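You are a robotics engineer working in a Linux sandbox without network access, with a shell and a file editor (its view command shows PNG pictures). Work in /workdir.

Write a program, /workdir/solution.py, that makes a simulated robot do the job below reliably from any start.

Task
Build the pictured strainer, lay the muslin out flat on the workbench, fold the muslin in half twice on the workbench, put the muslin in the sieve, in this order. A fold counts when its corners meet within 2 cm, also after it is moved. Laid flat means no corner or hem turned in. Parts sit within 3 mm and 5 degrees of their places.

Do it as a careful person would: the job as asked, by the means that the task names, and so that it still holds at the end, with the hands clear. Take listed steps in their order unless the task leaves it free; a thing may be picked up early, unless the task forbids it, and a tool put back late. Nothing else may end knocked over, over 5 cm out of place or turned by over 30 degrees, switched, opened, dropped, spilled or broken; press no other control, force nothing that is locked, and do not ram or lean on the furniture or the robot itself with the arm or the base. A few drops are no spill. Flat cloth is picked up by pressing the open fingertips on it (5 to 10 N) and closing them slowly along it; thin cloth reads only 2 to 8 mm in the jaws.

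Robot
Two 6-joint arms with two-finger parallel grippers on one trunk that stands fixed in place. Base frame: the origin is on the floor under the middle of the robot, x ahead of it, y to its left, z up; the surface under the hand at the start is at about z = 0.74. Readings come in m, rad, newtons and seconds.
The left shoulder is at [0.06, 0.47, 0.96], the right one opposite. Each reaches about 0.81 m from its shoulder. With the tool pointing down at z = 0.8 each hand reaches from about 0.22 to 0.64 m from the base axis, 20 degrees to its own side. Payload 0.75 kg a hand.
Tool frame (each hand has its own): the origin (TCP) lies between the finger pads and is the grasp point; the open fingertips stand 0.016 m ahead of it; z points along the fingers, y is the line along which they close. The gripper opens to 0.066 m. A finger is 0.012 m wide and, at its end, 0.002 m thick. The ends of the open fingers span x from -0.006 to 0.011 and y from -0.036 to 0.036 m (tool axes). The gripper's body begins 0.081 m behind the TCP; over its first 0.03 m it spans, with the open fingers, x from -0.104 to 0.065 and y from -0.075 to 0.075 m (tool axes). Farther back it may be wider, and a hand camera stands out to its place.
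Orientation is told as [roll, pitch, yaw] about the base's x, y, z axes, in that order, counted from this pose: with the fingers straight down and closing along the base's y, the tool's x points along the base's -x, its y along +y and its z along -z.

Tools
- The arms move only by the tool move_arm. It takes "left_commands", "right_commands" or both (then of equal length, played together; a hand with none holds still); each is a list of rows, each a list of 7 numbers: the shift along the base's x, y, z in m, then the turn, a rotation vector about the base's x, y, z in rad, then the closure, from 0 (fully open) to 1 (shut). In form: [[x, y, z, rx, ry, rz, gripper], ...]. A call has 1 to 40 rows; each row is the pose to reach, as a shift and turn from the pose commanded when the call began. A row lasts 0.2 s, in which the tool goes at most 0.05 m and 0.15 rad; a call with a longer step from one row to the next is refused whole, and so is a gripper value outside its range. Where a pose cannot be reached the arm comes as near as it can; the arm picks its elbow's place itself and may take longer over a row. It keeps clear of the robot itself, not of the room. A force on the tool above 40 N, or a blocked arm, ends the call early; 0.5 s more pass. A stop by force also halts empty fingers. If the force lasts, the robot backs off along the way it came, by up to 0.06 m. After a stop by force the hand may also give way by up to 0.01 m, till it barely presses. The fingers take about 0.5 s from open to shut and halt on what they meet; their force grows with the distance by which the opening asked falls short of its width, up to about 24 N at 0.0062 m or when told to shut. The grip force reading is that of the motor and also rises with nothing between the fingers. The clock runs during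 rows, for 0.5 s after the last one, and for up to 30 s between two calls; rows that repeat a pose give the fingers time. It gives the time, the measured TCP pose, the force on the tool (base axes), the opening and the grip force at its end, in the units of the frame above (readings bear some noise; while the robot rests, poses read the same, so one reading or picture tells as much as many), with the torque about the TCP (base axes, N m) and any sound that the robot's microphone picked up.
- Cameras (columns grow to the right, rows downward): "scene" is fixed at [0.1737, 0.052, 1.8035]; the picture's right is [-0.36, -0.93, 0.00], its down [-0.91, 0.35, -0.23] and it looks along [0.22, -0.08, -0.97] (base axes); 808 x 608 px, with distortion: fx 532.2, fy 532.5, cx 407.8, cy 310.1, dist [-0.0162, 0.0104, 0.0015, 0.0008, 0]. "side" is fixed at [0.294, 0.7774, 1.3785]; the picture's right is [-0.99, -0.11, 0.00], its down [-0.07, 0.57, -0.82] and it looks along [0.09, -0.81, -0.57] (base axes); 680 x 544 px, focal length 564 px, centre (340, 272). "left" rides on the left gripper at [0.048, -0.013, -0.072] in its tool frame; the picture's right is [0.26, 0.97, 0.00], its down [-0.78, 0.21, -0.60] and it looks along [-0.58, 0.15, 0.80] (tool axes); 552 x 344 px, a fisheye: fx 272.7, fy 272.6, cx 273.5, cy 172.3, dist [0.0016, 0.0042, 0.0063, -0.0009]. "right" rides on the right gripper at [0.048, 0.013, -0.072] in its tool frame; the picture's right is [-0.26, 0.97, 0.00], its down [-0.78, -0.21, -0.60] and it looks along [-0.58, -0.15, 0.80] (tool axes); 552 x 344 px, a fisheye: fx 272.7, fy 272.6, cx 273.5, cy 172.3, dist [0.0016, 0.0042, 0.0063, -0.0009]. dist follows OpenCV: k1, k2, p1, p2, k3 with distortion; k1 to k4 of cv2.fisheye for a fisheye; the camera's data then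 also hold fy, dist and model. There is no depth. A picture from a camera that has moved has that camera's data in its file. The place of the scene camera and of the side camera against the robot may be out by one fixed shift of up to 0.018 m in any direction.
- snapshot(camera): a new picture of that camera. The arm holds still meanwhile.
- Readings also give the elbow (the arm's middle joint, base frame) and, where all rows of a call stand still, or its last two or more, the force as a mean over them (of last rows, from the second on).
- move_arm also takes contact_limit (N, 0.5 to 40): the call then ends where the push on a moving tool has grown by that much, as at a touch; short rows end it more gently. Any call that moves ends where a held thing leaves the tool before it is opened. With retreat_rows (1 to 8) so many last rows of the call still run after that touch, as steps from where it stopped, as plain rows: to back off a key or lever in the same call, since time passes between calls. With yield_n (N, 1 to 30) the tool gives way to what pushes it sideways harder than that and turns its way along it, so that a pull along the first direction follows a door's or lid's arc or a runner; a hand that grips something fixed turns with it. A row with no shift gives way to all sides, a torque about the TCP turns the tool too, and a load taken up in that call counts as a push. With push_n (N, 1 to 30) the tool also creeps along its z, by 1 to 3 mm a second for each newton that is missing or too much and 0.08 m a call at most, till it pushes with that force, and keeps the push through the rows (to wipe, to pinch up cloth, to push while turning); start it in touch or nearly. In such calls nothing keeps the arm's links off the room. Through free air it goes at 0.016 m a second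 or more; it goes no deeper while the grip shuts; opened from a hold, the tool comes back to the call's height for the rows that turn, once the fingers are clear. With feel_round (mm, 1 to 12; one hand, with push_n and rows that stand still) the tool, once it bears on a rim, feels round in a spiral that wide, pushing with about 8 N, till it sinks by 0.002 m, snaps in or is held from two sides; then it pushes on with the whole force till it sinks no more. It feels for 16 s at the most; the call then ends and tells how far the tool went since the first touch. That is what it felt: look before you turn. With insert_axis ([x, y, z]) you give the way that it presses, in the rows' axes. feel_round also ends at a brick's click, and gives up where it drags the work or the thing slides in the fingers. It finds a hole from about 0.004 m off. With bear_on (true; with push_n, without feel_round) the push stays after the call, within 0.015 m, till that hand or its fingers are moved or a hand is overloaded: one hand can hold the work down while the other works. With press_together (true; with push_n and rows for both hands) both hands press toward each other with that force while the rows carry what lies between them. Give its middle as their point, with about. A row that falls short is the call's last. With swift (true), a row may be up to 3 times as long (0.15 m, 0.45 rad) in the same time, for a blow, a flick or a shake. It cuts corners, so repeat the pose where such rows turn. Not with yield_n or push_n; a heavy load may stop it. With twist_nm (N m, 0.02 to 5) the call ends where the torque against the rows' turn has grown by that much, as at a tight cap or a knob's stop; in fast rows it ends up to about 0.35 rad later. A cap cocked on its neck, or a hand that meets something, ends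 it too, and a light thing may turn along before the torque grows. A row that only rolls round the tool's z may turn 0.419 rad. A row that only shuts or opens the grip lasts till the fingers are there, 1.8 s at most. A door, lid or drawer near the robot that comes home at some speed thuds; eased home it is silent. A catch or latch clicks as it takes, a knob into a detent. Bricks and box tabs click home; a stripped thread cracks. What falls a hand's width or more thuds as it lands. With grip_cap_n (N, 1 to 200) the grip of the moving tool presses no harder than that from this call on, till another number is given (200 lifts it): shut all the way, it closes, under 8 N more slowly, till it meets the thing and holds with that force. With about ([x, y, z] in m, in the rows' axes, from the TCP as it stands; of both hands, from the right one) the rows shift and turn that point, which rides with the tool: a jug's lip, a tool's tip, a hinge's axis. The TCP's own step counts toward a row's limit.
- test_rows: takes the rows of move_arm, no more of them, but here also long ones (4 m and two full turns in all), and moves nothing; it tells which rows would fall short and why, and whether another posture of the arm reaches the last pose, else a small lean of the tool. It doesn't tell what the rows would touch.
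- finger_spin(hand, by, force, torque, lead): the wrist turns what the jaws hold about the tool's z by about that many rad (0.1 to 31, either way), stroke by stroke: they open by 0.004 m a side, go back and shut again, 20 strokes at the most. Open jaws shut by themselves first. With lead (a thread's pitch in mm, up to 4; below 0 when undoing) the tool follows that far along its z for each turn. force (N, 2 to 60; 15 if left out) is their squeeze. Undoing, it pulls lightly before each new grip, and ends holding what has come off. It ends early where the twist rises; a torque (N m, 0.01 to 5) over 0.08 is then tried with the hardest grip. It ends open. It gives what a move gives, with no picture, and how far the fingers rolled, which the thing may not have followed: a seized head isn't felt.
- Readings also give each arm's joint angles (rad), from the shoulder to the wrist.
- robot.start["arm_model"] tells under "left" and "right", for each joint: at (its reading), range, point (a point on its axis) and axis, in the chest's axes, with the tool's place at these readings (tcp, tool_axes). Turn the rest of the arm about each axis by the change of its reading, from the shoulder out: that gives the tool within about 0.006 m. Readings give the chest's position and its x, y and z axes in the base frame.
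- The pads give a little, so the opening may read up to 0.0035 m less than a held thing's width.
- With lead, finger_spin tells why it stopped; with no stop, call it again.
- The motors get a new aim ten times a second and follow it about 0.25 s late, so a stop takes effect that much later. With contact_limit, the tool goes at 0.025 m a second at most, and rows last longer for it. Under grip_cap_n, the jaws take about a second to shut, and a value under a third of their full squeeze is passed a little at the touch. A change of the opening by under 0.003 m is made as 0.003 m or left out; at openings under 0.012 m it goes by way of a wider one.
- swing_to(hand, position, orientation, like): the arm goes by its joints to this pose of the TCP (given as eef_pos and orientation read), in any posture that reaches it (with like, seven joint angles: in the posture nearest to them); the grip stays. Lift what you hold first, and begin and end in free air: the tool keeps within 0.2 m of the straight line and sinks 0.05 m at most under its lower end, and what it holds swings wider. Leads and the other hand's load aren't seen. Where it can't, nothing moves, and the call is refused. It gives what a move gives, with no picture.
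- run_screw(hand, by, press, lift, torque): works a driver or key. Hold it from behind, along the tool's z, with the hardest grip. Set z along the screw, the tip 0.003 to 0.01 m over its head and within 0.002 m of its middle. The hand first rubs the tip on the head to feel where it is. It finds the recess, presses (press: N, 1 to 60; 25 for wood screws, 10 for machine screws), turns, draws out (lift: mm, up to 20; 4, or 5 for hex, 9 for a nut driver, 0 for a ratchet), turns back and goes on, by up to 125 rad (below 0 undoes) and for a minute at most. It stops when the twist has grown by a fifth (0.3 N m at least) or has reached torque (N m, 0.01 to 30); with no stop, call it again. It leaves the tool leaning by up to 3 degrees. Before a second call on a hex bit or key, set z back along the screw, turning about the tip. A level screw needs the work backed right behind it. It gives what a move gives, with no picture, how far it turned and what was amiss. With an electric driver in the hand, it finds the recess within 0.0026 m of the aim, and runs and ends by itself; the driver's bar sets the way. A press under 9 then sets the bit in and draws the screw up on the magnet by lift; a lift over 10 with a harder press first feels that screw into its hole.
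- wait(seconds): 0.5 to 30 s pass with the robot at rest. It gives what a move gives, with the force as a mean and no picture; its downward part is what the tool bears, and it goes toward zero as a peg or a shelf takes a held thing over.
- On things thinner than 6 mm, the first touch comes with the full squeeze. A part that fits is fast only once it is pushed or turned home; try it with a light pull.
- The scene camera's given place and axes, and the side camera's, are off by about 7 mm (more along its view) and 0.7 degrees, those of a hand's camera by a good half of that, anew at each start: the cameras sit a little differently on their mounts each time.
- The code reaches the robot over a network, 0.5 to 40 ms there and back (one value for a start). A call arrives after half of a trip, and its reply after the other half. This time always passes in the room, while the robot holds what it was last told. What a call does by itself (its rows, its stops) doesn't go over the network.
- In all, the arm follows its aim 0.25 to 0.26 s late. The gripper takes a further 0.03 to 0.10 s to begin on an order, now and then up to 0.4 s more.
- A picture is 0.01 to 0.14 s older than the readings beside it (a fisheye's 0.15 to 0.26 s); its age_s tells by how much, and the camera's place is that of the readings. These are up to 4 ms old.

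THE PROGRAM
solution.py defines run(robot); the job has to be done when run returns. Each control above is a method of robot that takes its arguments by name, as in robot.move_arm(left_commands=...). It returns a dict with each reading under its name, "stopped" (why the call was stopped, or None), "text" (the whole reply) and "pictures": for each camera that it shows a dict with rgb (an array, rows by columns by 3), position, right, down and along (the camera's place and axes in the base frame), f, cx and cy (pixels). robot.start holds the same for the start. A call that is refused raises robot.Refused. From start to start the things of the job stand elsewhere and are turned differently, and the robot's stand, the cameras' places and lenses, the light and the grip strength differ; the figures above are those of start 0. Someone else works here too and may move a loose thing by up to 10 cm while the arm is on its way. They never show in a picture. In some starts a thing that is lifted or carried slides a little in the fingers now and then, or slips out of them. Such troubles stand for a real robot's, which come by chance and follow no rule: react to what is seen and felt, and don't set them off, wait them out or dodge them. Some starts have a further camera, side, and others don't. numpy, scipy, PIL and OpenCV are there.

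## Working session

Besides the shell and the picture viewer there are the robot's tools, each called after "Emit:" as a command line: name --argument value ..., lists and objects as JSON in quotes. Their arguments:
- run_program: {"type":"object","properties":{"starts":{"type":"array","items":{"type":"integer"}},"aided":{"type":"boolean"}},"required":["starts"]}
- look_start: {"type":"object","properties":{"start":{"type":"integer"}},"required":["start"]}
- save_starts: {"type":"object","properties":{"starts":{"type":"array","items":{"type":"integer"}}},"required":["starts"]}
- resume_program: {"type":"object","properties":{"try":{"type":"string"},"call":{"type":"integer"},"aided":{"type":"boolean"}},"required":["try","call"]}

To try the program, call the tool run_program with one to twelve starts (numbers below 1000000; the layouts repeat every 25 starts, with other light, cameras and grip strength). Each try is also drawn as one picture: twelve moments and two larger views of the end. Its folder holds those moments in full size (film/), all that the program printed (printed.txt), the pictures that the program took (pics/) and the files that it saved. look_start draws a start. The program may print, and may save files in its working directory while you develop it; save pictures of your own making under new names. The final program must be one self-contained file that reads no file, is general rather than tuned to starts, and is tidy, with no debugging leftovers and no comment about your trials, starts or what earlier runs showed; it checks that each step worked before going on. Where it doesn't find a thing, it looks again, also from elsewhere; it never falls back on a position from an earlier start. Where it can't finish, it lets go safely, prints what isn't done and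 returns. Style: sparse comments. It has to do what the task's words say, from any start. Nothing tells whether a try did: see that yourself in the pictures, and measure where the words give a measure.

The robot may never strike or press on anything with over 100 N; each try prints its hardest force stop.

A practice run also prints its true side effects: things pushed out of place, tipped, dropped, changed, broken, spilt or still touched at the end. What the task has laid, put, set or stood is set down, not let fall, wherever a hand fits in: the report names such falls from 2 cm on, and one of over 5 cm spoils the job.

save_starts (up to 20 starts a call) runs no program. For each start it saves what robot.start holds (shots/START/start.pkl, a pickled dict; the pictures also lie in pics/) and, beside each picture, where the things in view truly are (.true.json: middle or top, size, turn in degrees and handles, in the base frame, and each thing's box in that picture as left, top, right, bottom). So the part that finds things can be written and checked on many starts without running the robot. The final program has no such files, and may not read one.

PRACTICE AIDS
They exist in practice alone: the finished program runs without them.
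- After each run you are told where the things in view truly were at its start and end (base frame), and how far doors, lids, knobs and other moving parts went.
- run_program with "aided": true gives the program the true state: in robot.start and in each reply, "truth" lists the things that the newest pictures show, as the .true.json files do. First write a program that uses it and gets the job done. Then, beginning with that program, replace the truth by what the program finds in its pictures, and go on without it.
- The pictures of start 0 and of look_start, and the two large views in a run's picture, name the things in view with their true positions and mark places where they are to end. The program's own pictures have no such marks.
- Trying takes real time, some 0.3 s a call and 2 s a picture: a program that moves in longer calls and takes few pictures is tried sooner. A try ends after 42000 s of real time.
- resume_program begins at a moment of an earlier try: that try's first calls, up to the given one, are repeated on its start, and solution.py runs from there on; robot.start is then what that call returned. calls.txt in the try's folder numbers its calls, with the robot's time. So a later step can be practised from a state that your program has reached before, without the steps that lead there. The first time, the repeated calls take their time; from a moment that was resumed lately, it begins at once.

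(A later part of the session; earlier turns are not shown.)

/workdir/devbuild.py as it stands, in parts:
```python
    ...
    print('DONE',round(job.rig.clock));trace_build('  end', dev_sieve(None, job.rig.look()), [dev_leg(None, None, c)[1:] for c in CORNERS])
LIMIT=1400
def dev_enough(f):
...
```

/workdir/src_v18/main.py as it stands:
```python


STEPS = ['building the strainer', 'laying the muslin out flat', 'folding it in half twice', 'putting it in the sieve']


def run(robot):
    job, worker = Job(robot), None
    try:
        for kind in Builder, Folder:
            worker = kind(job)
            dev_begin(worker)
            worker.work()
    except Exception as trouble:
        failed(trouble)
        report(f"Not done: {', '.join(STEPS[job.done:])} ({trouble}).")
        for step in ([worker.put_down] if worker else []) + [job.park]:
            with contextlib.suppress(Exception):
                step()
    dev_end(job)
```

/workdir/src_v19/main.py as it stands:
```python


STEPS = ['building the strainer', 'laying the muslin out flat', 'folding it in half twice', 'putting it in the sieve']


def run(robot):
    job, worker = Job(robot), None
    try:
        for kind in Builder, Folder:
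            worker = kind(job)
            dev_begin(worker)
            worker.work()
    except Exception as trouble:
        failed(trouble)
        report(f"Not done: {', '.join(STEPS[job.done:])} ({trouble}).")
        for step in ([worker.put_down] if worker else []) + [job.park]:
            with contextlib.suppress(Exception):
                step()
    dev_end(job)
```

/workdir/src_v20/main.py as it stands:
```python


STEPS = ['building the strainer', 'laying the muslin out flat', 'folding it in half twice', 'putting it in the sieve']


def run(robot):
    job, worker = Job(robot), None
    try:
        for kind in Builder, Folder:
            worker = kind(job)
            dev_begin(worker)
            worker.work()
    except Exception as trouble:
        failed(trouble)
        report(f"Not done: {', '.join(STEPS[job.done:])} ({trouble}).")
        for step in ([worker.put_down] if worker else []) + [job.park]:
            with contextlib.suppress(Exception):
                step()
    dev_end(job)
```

```bash
cd /workdir; cat src/fold.py | tail -c +28800
```

```text
atch.tip(box[2:].mean(0), -normal).p, self.way_home(patch, box, box[0])
        length = np.percentile((hem - patch.rim) @ normal, 85)
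        end = patch.middle + shift + turned(hem - 0.035 * normal - patch.middle, turn)
        first = shift + (self.BRINK + min(SIDE - 0.045, max(length - 0.025, SIDE - 0.075)) - 0.035 - self.local(end)[0]) * self.ahead
        start = hem - 0.035 * normal
        if norm(first) > 0.015:
            start = self.shove(patch.middle, patch.area, first, np.clip(turn, *np.array([-7, 7]) * norm(first)), 0.03)(start)
        out = min(self.BRINK + max(length - depth, 0.085) - 0.035, self.local(start)[0])
        self.slide([start, *self.world([[u, self.local(end)[1]] for u in (out, out, self.local(self.berth)[0] + SIDE - 0.035)])])

    def edge_from_home(self, patch, box, hand):
        """The corners at the ends of the near or of the left side, if the hands can pinch them."""
        tips = patch.tips(box)
        corners = self.pair(tips[0], tips[hand], hand)
        return corners if self.local(np.array([tips[0].p, tips[hand].p]))[:, 0].min() > self.NEAR + 0.004 and self.can_pinch(corners) else None

    def flatten(self, first):
        """Works on the muslin until it lies flat; gives its near corners and its box.

        Corners that have been pinched tend to curl under, so they are kept on the side that is to be held."""
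        spreads = itertools.chain(first, itertools.cycle(FOR_HEAP))
        tried, last, limit, turns = set(), np.inf, 0.011, 3
        while self.spent < 1:
            patch = self.see('state')
            box, share = patch.square(self.leftward - self.ahead), patch.area / SIDE ** 2
            faults = np.maximum(patch.flaws(box) - 0.005, [patch.bluntness(tip) for tip in patch.tips(box)])
            dev_state(self, patch, box, faults)
            near, smooth = faults[:2].max(), share > 0.9 and faults.max() < limit
            back = turns and min((0, 1, -1), key=lambda k: np.roll(self.creased, -k)[2:].sum())
            corners = smooth and not back and self.edge_from_home(patch, box, 1)
            if corners:
                return corners, box
            if 0.02 < near < last - 0.008:
                tried &= {'turn'}
            last, limit = near, np.clip(limit + 0.001 * (faults.max() < 0.025), self.tolerance, self.tolerance + 0.0105)
            with contextlib.suppress(Slip):
                if smooth and back:
                    tried, turns = set(), turns - 1
                    self.turn(patch, box, back)
                elif smooth and 'home' not in tried:
                    tried.add('home')
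                    self.bring_home(patch, box)
                elif share > 0.8 and self.overhangs(patch):
                    print('  pull')
                    self.shove(patch.middle, patch.area, 0.05 * self.ahead, 0.0, 0.07)
                elif share > 0.58 and near > 0.009 and 'iron' not in tried:
                    tried.add('iron')
                    print('  iron')
                    self.iron(patch, box, min(0.05 + 1.6 * near, 0.12))
                elif share < 0.64:
                    tried = set()
                    self.spread(*next(spreads))
                elif limit < near < 0.025 and 'wipe' not in tried:
                    tried.add('wipe')
                    for tip, fault in zip(patch.tips(box), faults[:2]):
                        if fault > limit:
                            print('  wipe')
                            self.wipe(tip, WIPES[2:])
                elif share > 0.9 and max(faults.max(), limit) < 0.016:
                    limit = 0.016
                elif faults[2:].max() > limit and 'turn' not in tried:
                    tried = {'turn'}
                    self.turn(patch, box, -1 if faults[3] > faults[2] else 1)
                else:
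                    tried = set()
                    self.relay(patch, box, faults)
            self.put_down()
        raise Failure('the muslin does not lie flat')

    def relay(self, patch, box, faults):
        """Lays the cloth out anew by its best side, which is first turned to be the near or the left one."""
        costs = faults - 0.012 * self.creased
        first, hand = min(itertools.product((0, 1, -1), (1, -1)), key=lambda way: costs[way[0]] + costs[sum(way)] + 0.012 * abs(way[0]))
        print('  relay', first, 'A' if hand > 0 else 'B')
        corners = not first and self.edge_from_home(patch, box, hand) or self.edge_from_home(*self.turn(patch, box, first), hand)
        if not corners:
            return self.spread(*FOR_HEAP[0])
        self.creased = np.r_[1, 1, self.creased[[2, -hand]]]
        self.take_edge(corners)
        self.lay()

    def lay_half(self, runs, width):
        """Drapes the cloth until its lower half lies square and smooth on the bench; gives the corners of that half."""
        goal = self.berth + np.array([[0, 0], [width, 0], [width, 0.1], [0, 0.1]]) @ [-self.leftward, self.ahead]
        heights = SIDE - np.array([0.022, 0.016])
        for k in range(5):
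            self.drape({arm: at(self.home - runs[arm] * self.leftward, h) for arm, h in zip(self.rig.arms, heights)})
            patch = self.silhouette(self.rig.look(None, 'half'), 0.003)
            if patch is None:
                raise Slip
            hem = patch.align(goal, 0.04, 0.04, (3, 0, 1))
            tips = [patch.confirm(Corner(p, unit(self.ahead - arm.side * self.leftward)), 0.03) for arm, p in zip(self.rig.arms, hem)]
            flaws = patch.flaws(hem + [[0], [0], [0.1], [0.1]] * unit(hem[3] - hem[0]), 0.07)[:2]
            leads = ([tip.p for tip in tips] - goal[:2]) @ self.ahead
            dev_half(self, tips, flaws, leads)
            if max(flaws.max(), np.ptp(leads), -leads.min(), self.local(tips[0].p)[1] - self.EDGE + 0.017) < 0.014 + 0.002 * k:
                break
            heights -= np.clip(0.6 * leads, -0.02, 0.02)
        return dict(zip(self.rig.arms, tips)), unit(hem[[1, 3]] - hem[0])

    def slack(self, tip, spot, axes):
        """How far short of its spot the left hand is to stop, judged by the fold's place; cloth gathered at the pinch spreads out later."""
        patch = self.silhouette(self.rig.look(None, 'slack'), 0.005)
        along, away = axes @ ((patch.rim[patch.free] if patch else tip[None]) - tip).T
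        fold = away[(np.abs(along - 0.055) < 0.04) & (away > 0.09)]
        to_go = (self.left.tip - at(spot, BENCH + 0.012)) @ at(axes[1], -0.6)
        print('  slack', len(fold), mm(np.median(fold)) if len(fold) else 0, mm([(self.left.tip[:2] - spot) @ axes[1], self.left.tip[2] - BENCH]), '#', len(LOG))
        return np.clip(0.9 * (SIDE / 2 - 0.007 + to_go / 2 - np.median(fold)), -0.002, 0.014) if len(fold) > 20 else 0.004

    def land(self, tips, axes, insets, span, early):
        """Brings the hands down near the lower half's corners, watching them; gives how far each was dragged along on the way."""
        seen = []
        for d, h in (0.03, 0.036), (0.011, 0.01), (0, 0):
            spots = {arm: tip.p + insets[arm] @ axes - early[arm] * (d / 0.03) ** 0.5 * axes[1] for arm, tip in tips.items()}
            if not d:
                spots[self.left] += self.slack(tips[self.left].p, spots[self.left], axes) * axes[1]
            excess = max(norm(spots[self.left] - spots[self.right]) - span, 0) / 2 * axes[0]
            self.draw({arm: at(p + arm.side * excess, 0.012) for arm, p in spots.items()}, axes[1], [(d, h)], axes[1], 0.01 + 0.4 * d)
            for arm, tip in tips.items():
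                near = self.close_up(arm, tip.p + 0.02 * tip.inward, 'land')
                tips[arm] = near.confirm(tip, 0.038 if d else 0.02, 0.35) if near else tip
            seen.append([tip.p @ axes[1] for tip in tips.values()])
        print('  land', *mm(np.diff(seen, axis=0)).T)
        return dict(zip(tips, np.subtract(seen[0], seen[-1])))

    def first_fold(self, corners, box):
        """Lifts the near edge, lays the lower half of the cloth down and sets the held corners on its corners."""
        self.take_edge(corners, box)
        runs, width = {arm: (grip.p - box[0]) @ unit(box[1] - box[0]) for arm, grip in self.grips.items()}, norm(box[1] - box[0])
        insets = {arm: np.array([runs[arm], self.grips[arm].depth]) / 2 + more
                  for arm, more in zip(self.rig.arms, ([-0.001, 0.008], [0.001 - width / 2, 0.001]))}
        span, early = norm(self.left.tip - self.right.tip) + 0.004, dict.fromkeys(self.rig.arms, 0.005)
        for _ in range(3):
            dragged = [arm for arm, d in self.land(*self.lay_half(runs, width), insets, span, early).items() if d > 0.011]
            if not dragged:
                break
            early.update({arm: early[arm] + 0.007 for arm in dragged})
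        dev_held(self)
        self.release(self.left, self.right)
        dev_tips(self, 'raw1')
        self.withdraw()

    def folded(self, size, first):
        """The cloth's silhouette and box, if it lies neatly folded to this size; a strip's right end has yet to be smoothed."""
        patch = self.see('folded', 0.005)
        box = patch.quad(first)
        misfit, flaws = norm(np.roll(box, -1, 0) - box) - size, patch.flaws(box)
        print('  folded', mm(misfit), mm(flaws))
        if size is STRIP:
            faults = np.r_[np.abs(misfit) - 0.002, flaws - 0.009, flaws[0] - 0.7 * flaws[1]]
        else:
            faults = np.r_[np.abs(misfit), flaws + 0.001]
        if faults.max() > self.tolerance:
            raise Slip
        return patch, box

    def second_fold(self):
        """Lays the right end of the strip over on its left end."""
        arm = self.right
        for ways in (BOTH_LAYERS, BOTH_LAYERS[1:], BOTH_LAYERS[1:]):
            patch, box = self.folded(STRIP, self.leftward - self.ahead)
            along, normal = unit(box[1] - box[0]), turned(unit(box[2] - box[1]), np.pi / 2)
            self.take({arm: patch.tip(box[1] + 0.066 * unit(box[2] - box[1]), normal)}, ways, box)
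            grip, p = self.grips[arm], self.grips[arm].p
            tilt = 0.85 * np.sign(toward(grip.yaw + grip.skew + np.pi / 2) @ along)
            grip.rock += tilt
            for step in (0.02, 0.044), (0.08, 0.044):
                self.draw({arm: at(p, 0.0)}, -along, [step], along, 0.015)
                dev_wings(self, 'raised', along)
            grip.rock -= tilt
            self.draw({arm: at(p, 0.0)}, -along, [(0.135, 0.032)], along, 0.015)
            dev_wings(self, 'rolled', along)
            vacated = box[1] + np.mgrid[0.015:0.05:0.002, 0.005:0.065:0.002].T @ unit(box[[0, 2]] - box[1])
            if self.cleared(self.rig.look(arm, 'rolled'), vacated, 0.1):
                break
            self.draw({arm: at(p, 0.0)}, -along, [(0.1, 0.042), (0.05, 0.048), (0, 0.012)], along, 0.015)
            self.put_down()
        else:
            raise Slip
        spot = ((box[1] - p) @ along + 0.003) * along + cross(along, p - box[1]) * unit(box[3] - box[0])
        seen, stub = self.silhouette(self.rig.look(None, 'stub'), 0.003), box[[0, 0, 3, 3]] + [[0], [0.1], [0.1], [0]] * along
        stub = seen.align(stub, 0.025, 0.04, (2, 3, 0)) if seen else stub
        print('  stub', mm(self.local(stub[0]) - self.local(box[0])))
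        for d, h in (0.04, 0.016), (0.012, 0.014), (0, 0.012), (0, 0):
            self.draw({arm: at(stub[0] + spot, 0.02)}, along, [(d, h)], along, 0.01 + 0.4 * d)
            near = h and self.close_up(arm, stub[0] + spot, 'land')
            stub = near.align(stub, 0.015) if near else stub
        dev_wings(self, 'held2', along)
        self.release(arm)
        dev_tips(self, 'raw2')
        box = self.comb(stub[[0, 0, 3, 3]] + [[0], [SIDE / 2], [SIDE / 2], [0]] * unit(stub[1] - stub[0]))
        dev_tips(self, 'comb')
        box = self.smooth_packet(box)
        dev_tips(self, 'wiped')
        self.comb(box, 0.105)

    def see_packet(self, box, tag='packet'):
        self.withdraw(self.right)
        view = self.rig.look(None, tag)
        patch = self.silhouette(view, 0.005)
        for reach in (0.035, 0.02, 0.01) if patch else ():
            box = patch.align(box, reach, 0.1, (1, 2, 3))
        return view, box

    def comb(self, box, depth=0.09):
        """Lets the packet's loose corners hang over the bench's edge and draws them back, so that turned-in ones fall open."""
        turn, middle = wrap(heading(self.ahead) - heading(box[2] - box[0])), box.mean(0)
        if abs(turn) > 0.3:
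            shift = 0.02 * self.ahead - 0.035 * self.leftward
            boxes = [middle + t * shift + turned(box - middle, t * turn) for t in np.linspace(0, 1, 7)]
            self.slide([b[2] + 0.065 * unit(b[0] - b[2]) for b in boxes], turn=turn)
            box = boxes[-1]
        box = self.see_packet(box, 'turned')[1]
        start, tip = box[2] + 0.055 * unit(box[0] - box[2]), self.local(box[0])[0]
        self.slide([start + (u - tip) * self.ahead for u in (tip, *[self.BRINK - depth] * 3, self.BRINK + 0.03)])
        return self.see_packet(box + (self.BRINK + 0.03 - tip) * self.ahead, 'combed')[1]

    def smooth_packet(self, box):
        """Strokes the upper half out to its two loose corners; one that is flipped back shows by its shadow."""
        for k in range(4):
            view, box = self.see_packet(box)
            along, away = axes = unit(box[[1, 3]] - box[0])
            places = box[0] + np.mgrid[0:SIDE / 2:0.001, 0:SIDE / 2:0.001].T @ axes
            light = ndimage.gaussian_filter(sample(np.float32(view.rgb).mean(-1), view.project(at(places, BENCH + 0.006))), 1.5)
            shade = (light < 0.92 * ndimage.grey_closing(light, 21))[:, 22:110]
            near, far = shade[16:60].sum() > 300, shade[70:122].sum() > 350
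            print('  shade', shade[16:60].sum(), shade[70:122].sum(), '#', view.number)
            if k == 2 or (k and not near and not far):
                return box
            if far:
                self.wipe(Corner(box[3], turned(-away, 0.55)), WIPES)
            if near or not k:
                self.wipe(Corner(box[0] + 0.008 * away, turned(along, 0.45)), WIPES)

    def wipe(self, corner, strokes):
        """Pins the cloth with one finger and strokes it toward a corner with the other."""
        for how in [how for how in strokes if self.can_pinch({self.right: corner}, how)]:
            grasps = self.grasps({self.right: corner}, how)
            self.visit({arm: shifted(T, 0.045 * UP) for arm, (T, e) in grasps.items()}, grip=0.8)
            self.stroke(grasps, how, np.linspace(0.013, how.gap, 7), 0.045)

    def plan_scoop(self, w):
        """The best way to scoop under a hem that crosses the bench's edge at w."""
        arm, angles = self.left, np.mgrid[0.1:0.91:0.1, 0.52:0.95:0.07, 0:0.65:0.08].reshape(3, -1).T
        scoops = sorted((Scoop(arm, self.world([self.BRINK, w - 0.01]), self.ahead, *a) for a in angles), key=lambda scoop: scoop.cost)
        for spare, scoop in itertools.product((0.003, -0.002, -0.007), scoops):
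            outer, inner = self.world([[self.BRINK - scoop.out - spare, w + d] for d in (0.016, -scoop.under)])
            poses = scoop.way_out(*self.lookout(w))[::-1]
            poses += [scoop.pose(outer, -scoop.dip), scoop.pose(inner, -scoop.dip), scoop.pose(inner - 0.01 * self.leftward, 0.006, 0)]
            body = np.vstack([apply(T, HAND_CORNERS[16:]) for T in poses[-3:]])
            if (scoop.dip > 0.014 and body[:, 0].min() > 0.11 and np.all((body[:, 2] > BENCH + 0.011) | (self.local(body)[:, 0] < self.BRINK - 0.012))
                    and np.all(scoop.q - arm.errors > LOW + 0.05) and scoop.q[3] + scoop.q[5] < 0
                    and min(gap_to(T, self.hands.obstacles) for T in poses) > 0.002 and dev_count() and self.rig.allows(arm, poses)):
                print('  stance', spare, scoop.angles, mm([scoop.out, scoop.dip, scoop.under]), scoop.q[3:].round(2), DEV.pop('count', 0))
                return scoop
        raise Failure('there is no room to pick the folded muslin up')

    def lookout(self, w):
        """Where the left hand sees the bench's edge at w from, and a place above that."""
        return at(self.world([self.BRINK - 0.006, w + 0.05]), 0.03), at(self.world([self.BRINK + 0.015, w + 0.03]), 0.1)

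    def see_brink(self, w):
        """Where the left hand's camera has a hem that crosses the bench's edge near w."""
        view, (u, v) = self.rig.look(self.left, 'brink'), np.mgrid[0.002:0.008:0.0005, 0.03:-0.06:-0.0005]
        cloth = sample(np.float32(creamy(view)), view.project(at(self.world(np.stack([self.BRINK + u, w + v], -1)), BENCH + 0.001)))
        hem = np.argmax(np.cumsum(0.5 - cloth.mean(0)))
        print('  brink', mm(v[0, hem]), '#', view.number)
        return np.array([self.BRINK, w + v[0, hem]]) if 16 < hem < 110 else None

    def jut(self, box, goal):
        """Slides the packet till its loose corners jut over the bench's edge, pressing so far off its middle that they come to lead."""
        for _ in range(4):
            turn = wrap(Scoop.ASKEW + heading(self.ahead - self.leftward) - heading(box[2] - box[0]))
            turn = np.clip(turn, *np.array([-8, 8]) * norm(goal - box[0]))
            moved = self.shove(box.mean(0), (SIDE / 2) ** 2, goal - turned(box[0] - box.mean(0), turn) - box.mean(0), turn, 0.015)
            box = self.see_packet(moved(box), 'jut')[1]
            dev_jut(self, box[0], goal, box)
            if np.all(np.abs(self.local(box[0]) - self.local(goal)) < [0.004, 0.01]):
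                break
        return box

    def pick_up(self):
        w = min(self.local(self.home)[1], self.EDGE - 0.048)
        scoop = self.stance = self.stance or self.plan_scoop(w)
        partial = 0
        for thickest in 0.0055, 0.007, 0.01, 0.01:
            patch, box = self.folded(PACKET, 0.3 * self.leftward - self.ahead)
            box = self.jut(patch.align(box, 0.01, 0.1, (1, 2, 3)), self.world([self.BRINK - scoop.JUT, w - scoop.JUT * scoop.ASKEW]))
            way_out = scoop.way_out(*self.lookout(w))
            self.visit({self.left: way_out[-1]}, grip=0.0)
            self.rig.play({self.left: way_out[::-1]})
            spot = self.see_brink(w)
            held, whole = (False, False) if spot is None else self.scoop(scoop, spot, unit(box[2] - box[0]), thickest)
            if whole:
                return
            self.rig.play({self.left: way_out})
            self.withdraw(self.left)
            self.slide([box.mean(0) + d * self.ahead for d in (0.015, 0.085)])
            self.withdraw(self.right)
            dev_tips(self, 'back')
            partial += held
            if partial > 1:
                break
        raise Slip

    def scoop(self, scoop, spot, inward, thickest):
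        """Takes the loose corners by their faces, with one finger passing under them.

        Tells whether they were held without bunching, and whether no layer stayed behind; otherwise it has let go again."""
        arm, out, dip, under = self.left, scoop.out, scoop.dip, scoop.under
        track = [(out, -0.03, 0.015, GAPE)] + [(out, -0.012, h, GAPE) for h in (0.003, -0.012, -dip)]
        track += [(out - 0.005, d, -dip, GAPE) for d in np.linspace(-0.003, under, 3)]
        track += [(out - 0.005 * (1 - t), under + 0.01 * t, (dip + 0.009) * t - dip, GAPE - 0.034 * t) for t in np.linspace(0, 1, 6)]
        track += [(*track[-1][:3], gap) for gap in (0.026, 0.02, 0.013, 0.006, 0, 0, 0)]
        poses = [scoop.pose(self.world(spot - [u, d]), h, gap) for u, d, h, gap in track]
        self.rig.play({arm: poses[:7]}, gain=0, dogged=True)
        dev_low(self, spot)
        self.rig.play({arm: poses[7:]}, {arm: [1 - row[3] / GAPE for row in track[7:]]}, gain=0, dogged=True)
        dev_scooped(self)
        self.grips[arm] = grip = Grip(arm, arm.pose, arm.tip[:2], -unit(arm.pose[:2, 1]), inward, scoop.BITE)
        lift = [scoop.pose(grip.p + t * t * 0.04 * inward, 0.009 + t * 0.041, 0.0) for t in (0.25, 0.5, 0.75, 1)]
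        self.rig.play({arm: lift + lift[-1:]}, gain=0, dogged=True)
        beneath = self.world(spot + np.mgrid[0.003:0.013:0.001, -0.035:-0.005:0.001].T)
        held = self.holds(arm, most=thickest)
        if held and arm.width > 0.003 - 0.1 * self.tolerance and self.cleared(self.rig.look(arm, 'lifted'), beneath, 0.5):
            self.rig.play({arm: scoop.way_out(at(grip.p + 0.04 * inward, 0.05), at(grip.p + 0.05 * inward, 0.13), 0.0)})
            return True, True
        self.rig.play({arm: lift[::-1] + poses[-1:]}, gain=0, dogged=True)
        self.rig.play({arm: [poses[k] for k in (12, 12, 11, 1, 0)]}, {arm: [0.3] * 5}, gain=0, dogged=True)
        return held, False

    def carry(self):
        """Lifts the packet by its loose corners and lays it in the sieve upside down, so that upturned tips come to rest on the mesh."""
        arm, length, mesh = self.left, SIDE / np.sqrt(2) - 0.028, SEAT + MESH - BENCH
        grip, way = self.grips[arm], unit(self.ahead - self.leftward)
        way = max(unit(np.array(CORNERS) @ self.job.stand[:2, :2].T), key=lambda d: d @ way)
        self.draw({arm: at(arm.tip, 0.0)}, way, [(0.01, length), (0, mesh + length + 0.06)], None, 0.025)
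        dev_tips(self, 'up')
        for normal in turned(way, -np.pi / 2), -way:
            grip.face(normal)
        grip.rock *= -1
        end = at(self.job.stand[:2, 3] - (length / 2 - 0.0225) * way + 0.018 * turned(way, np.pi / 2), mesh)
        self.draw({arm: end}, way, [(length + 0.012, length + 0.06), (length + 0.012, length + 0.02)])
        side(self.rig, 'hang')
        self.draw({arm: end}, way, [(length + 0.008, length), (length - 0.02, length - 0.012), (0.35 * length, 0.5 * length), (0.008, 0.035)], way, 0.02)
        e, down = at(unit(arm.pose[:2, 1]), 0.0), end + (BENCH + 0.01) * UP - arm.tip
        T = shifted(rocked(arm.pose, e, np.arcsin(arm.pose[2, 1]) - 0.6), down)
        self.rig.go(arm, T, step=0.012)
        self.rig.look(arm, 'laid')
        dev_tips(self, 'down')
        track = np.array([(0, 0), (0, 0), (10, 2), (22, 8), (32, 18), (36, 50)]) / 1000
        self.rig.play({arm: [shifted(T, h * UP - d * e + 0.01 * T[:3, 1]) for d, h in track]}, {arm: [1 - 0.02 / GAPE] * len(track)}, gain=0, dogged=True)

    def over_sieve(self):
        """The square millimetres of the sieve that the muslin covers, counted from the sieve's middle."""
        view, grid = self.rig.look(None, 'final'), np.mgrid[-0.13:0.13:0.001, -0.13:0.13:0.001].T
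        cloth = sample(creamy(view), view.project(at(apply(self.job.stand, at(grid, 0.0)), SEAT + MESH + 0.01)))
        mask = largest((cloth > 0.97) & (np.abs(grid).max(-1) < SIEVE))
        return np.zeros((0, 2)) if mask is None else grid[mask]

    def in_sieve(self):
        """Whether the packet lies inside the sieve's rim, still folded."""
        cells = self.over_sieve()
        share, on_rim = len(cells) * 4e-6 / SIDE ** 2, np.sum(np.abs(cells).max(-1) > SIEVE - 0.002)
        print('  in sieve', round(share, 2), on_rim)
        return 0.92 < share < 1.1 and on_rim < 80

    def fetch(self):
        """Takes the muslin back to the bench if it is in the sieve."""
        arm = self.left
        for how in TOP_LAYER[1:] * 2:
            cells = self.over_sieve()
            if len(cells) < 3000:
                return
            spot = apply(self.job.stand, at(np.clip(np.median(cells, 0), -0.06, 0.06), 0.0))[:2]
            T = self.hands.stances({arm: self.wish(arm, spot, SEAT + MESH - BENCH, lean=0.0, level=True)})[arm]
            self.grips[arm], e = Grip(arm, T, spot, T[:2, 1], T[:2, 1], how.inner), T[:3, 1]
            self.visit({arm: shifted(T, 0.08 * UP)}, grip=0.3)
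            self.stroke({arm: (shifted(T, how.gap / 2 * e), e)}, how, np.linspace(how.gap, 0, 7), 0.03)
            print('  fetch', round(arm.width * 1000, 1))
            with contextlib.suppress(Slip):
                self.hoist({arm: at(spot, 0.4)})
            self.put_down()

    def work(self):
        """Flattens, folds and stows the muslin; begins again wherever it has come out untidy."""
        self.make_room()
        self.withdraw()
        first = []
        while self.spent < 1:
            self.job.done = 1
            try:
                corners, box = self.flatten(first)
                self.job.done, first = 2, FOR_STRIP
                self.first_fold(corners, box)
                self.second_fold()
                dev_tips(self, 'fold2')
                self.job.done, first = 3, FOR_PACKET
                self.follow_strainer()
                self.pick_up()
                self.carry()
                self.withdraw()
                dev_tips(self, 'end')
                if self.in_sieve() and dev_enough(self):
                    return
            except Slip:
                self.put_down()
            self.fetch()
            self.follow_strainer()
        raise Failure('the muslin keeps coming undone')
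```

```bash
cd /workdir; sed -i 's/^LIMIT=1400/LIMIT=700/' src/dev.py; grep -q 'Folder.tolerance' src/dev.py || echo 'Folder.tolerance=property(lambda s: 0.011)' >> src/dev.py; ./mk.sh src/dev.py src/main.py; cp solution.py devbuild.py; timeout 250 python3 smoke.py 086_start188 2>&1 | tail -5
```

```text
built state spread slide pinch stretch hang state iron slide slide state state pinch half slack land held RAW1 folded pinch raised raised rolled left stub held2 RAW2 slide slide COMB shade shade WIPED slide FOLD2 stance folded slide jutted brink low scooped left UP DOWN END in ACCEPT DONE
```

```bash
cd /workdir; cmp solution.py devbuild.py && echo same; tail -3 src/dev.py; grep -n '^LIMIT' solution.py; ls runs | tail -2
```

```text
same
    return self.eye + d * ((z - self.eye[2]) / np.minimum(d[..., 2], -1e-3))[..., None]
View.rays,View.ground=rays,ground
Folder.tolerance=property(lambda s: 0.011)
2801:LIMIT=700
088_start222
088_start223
```

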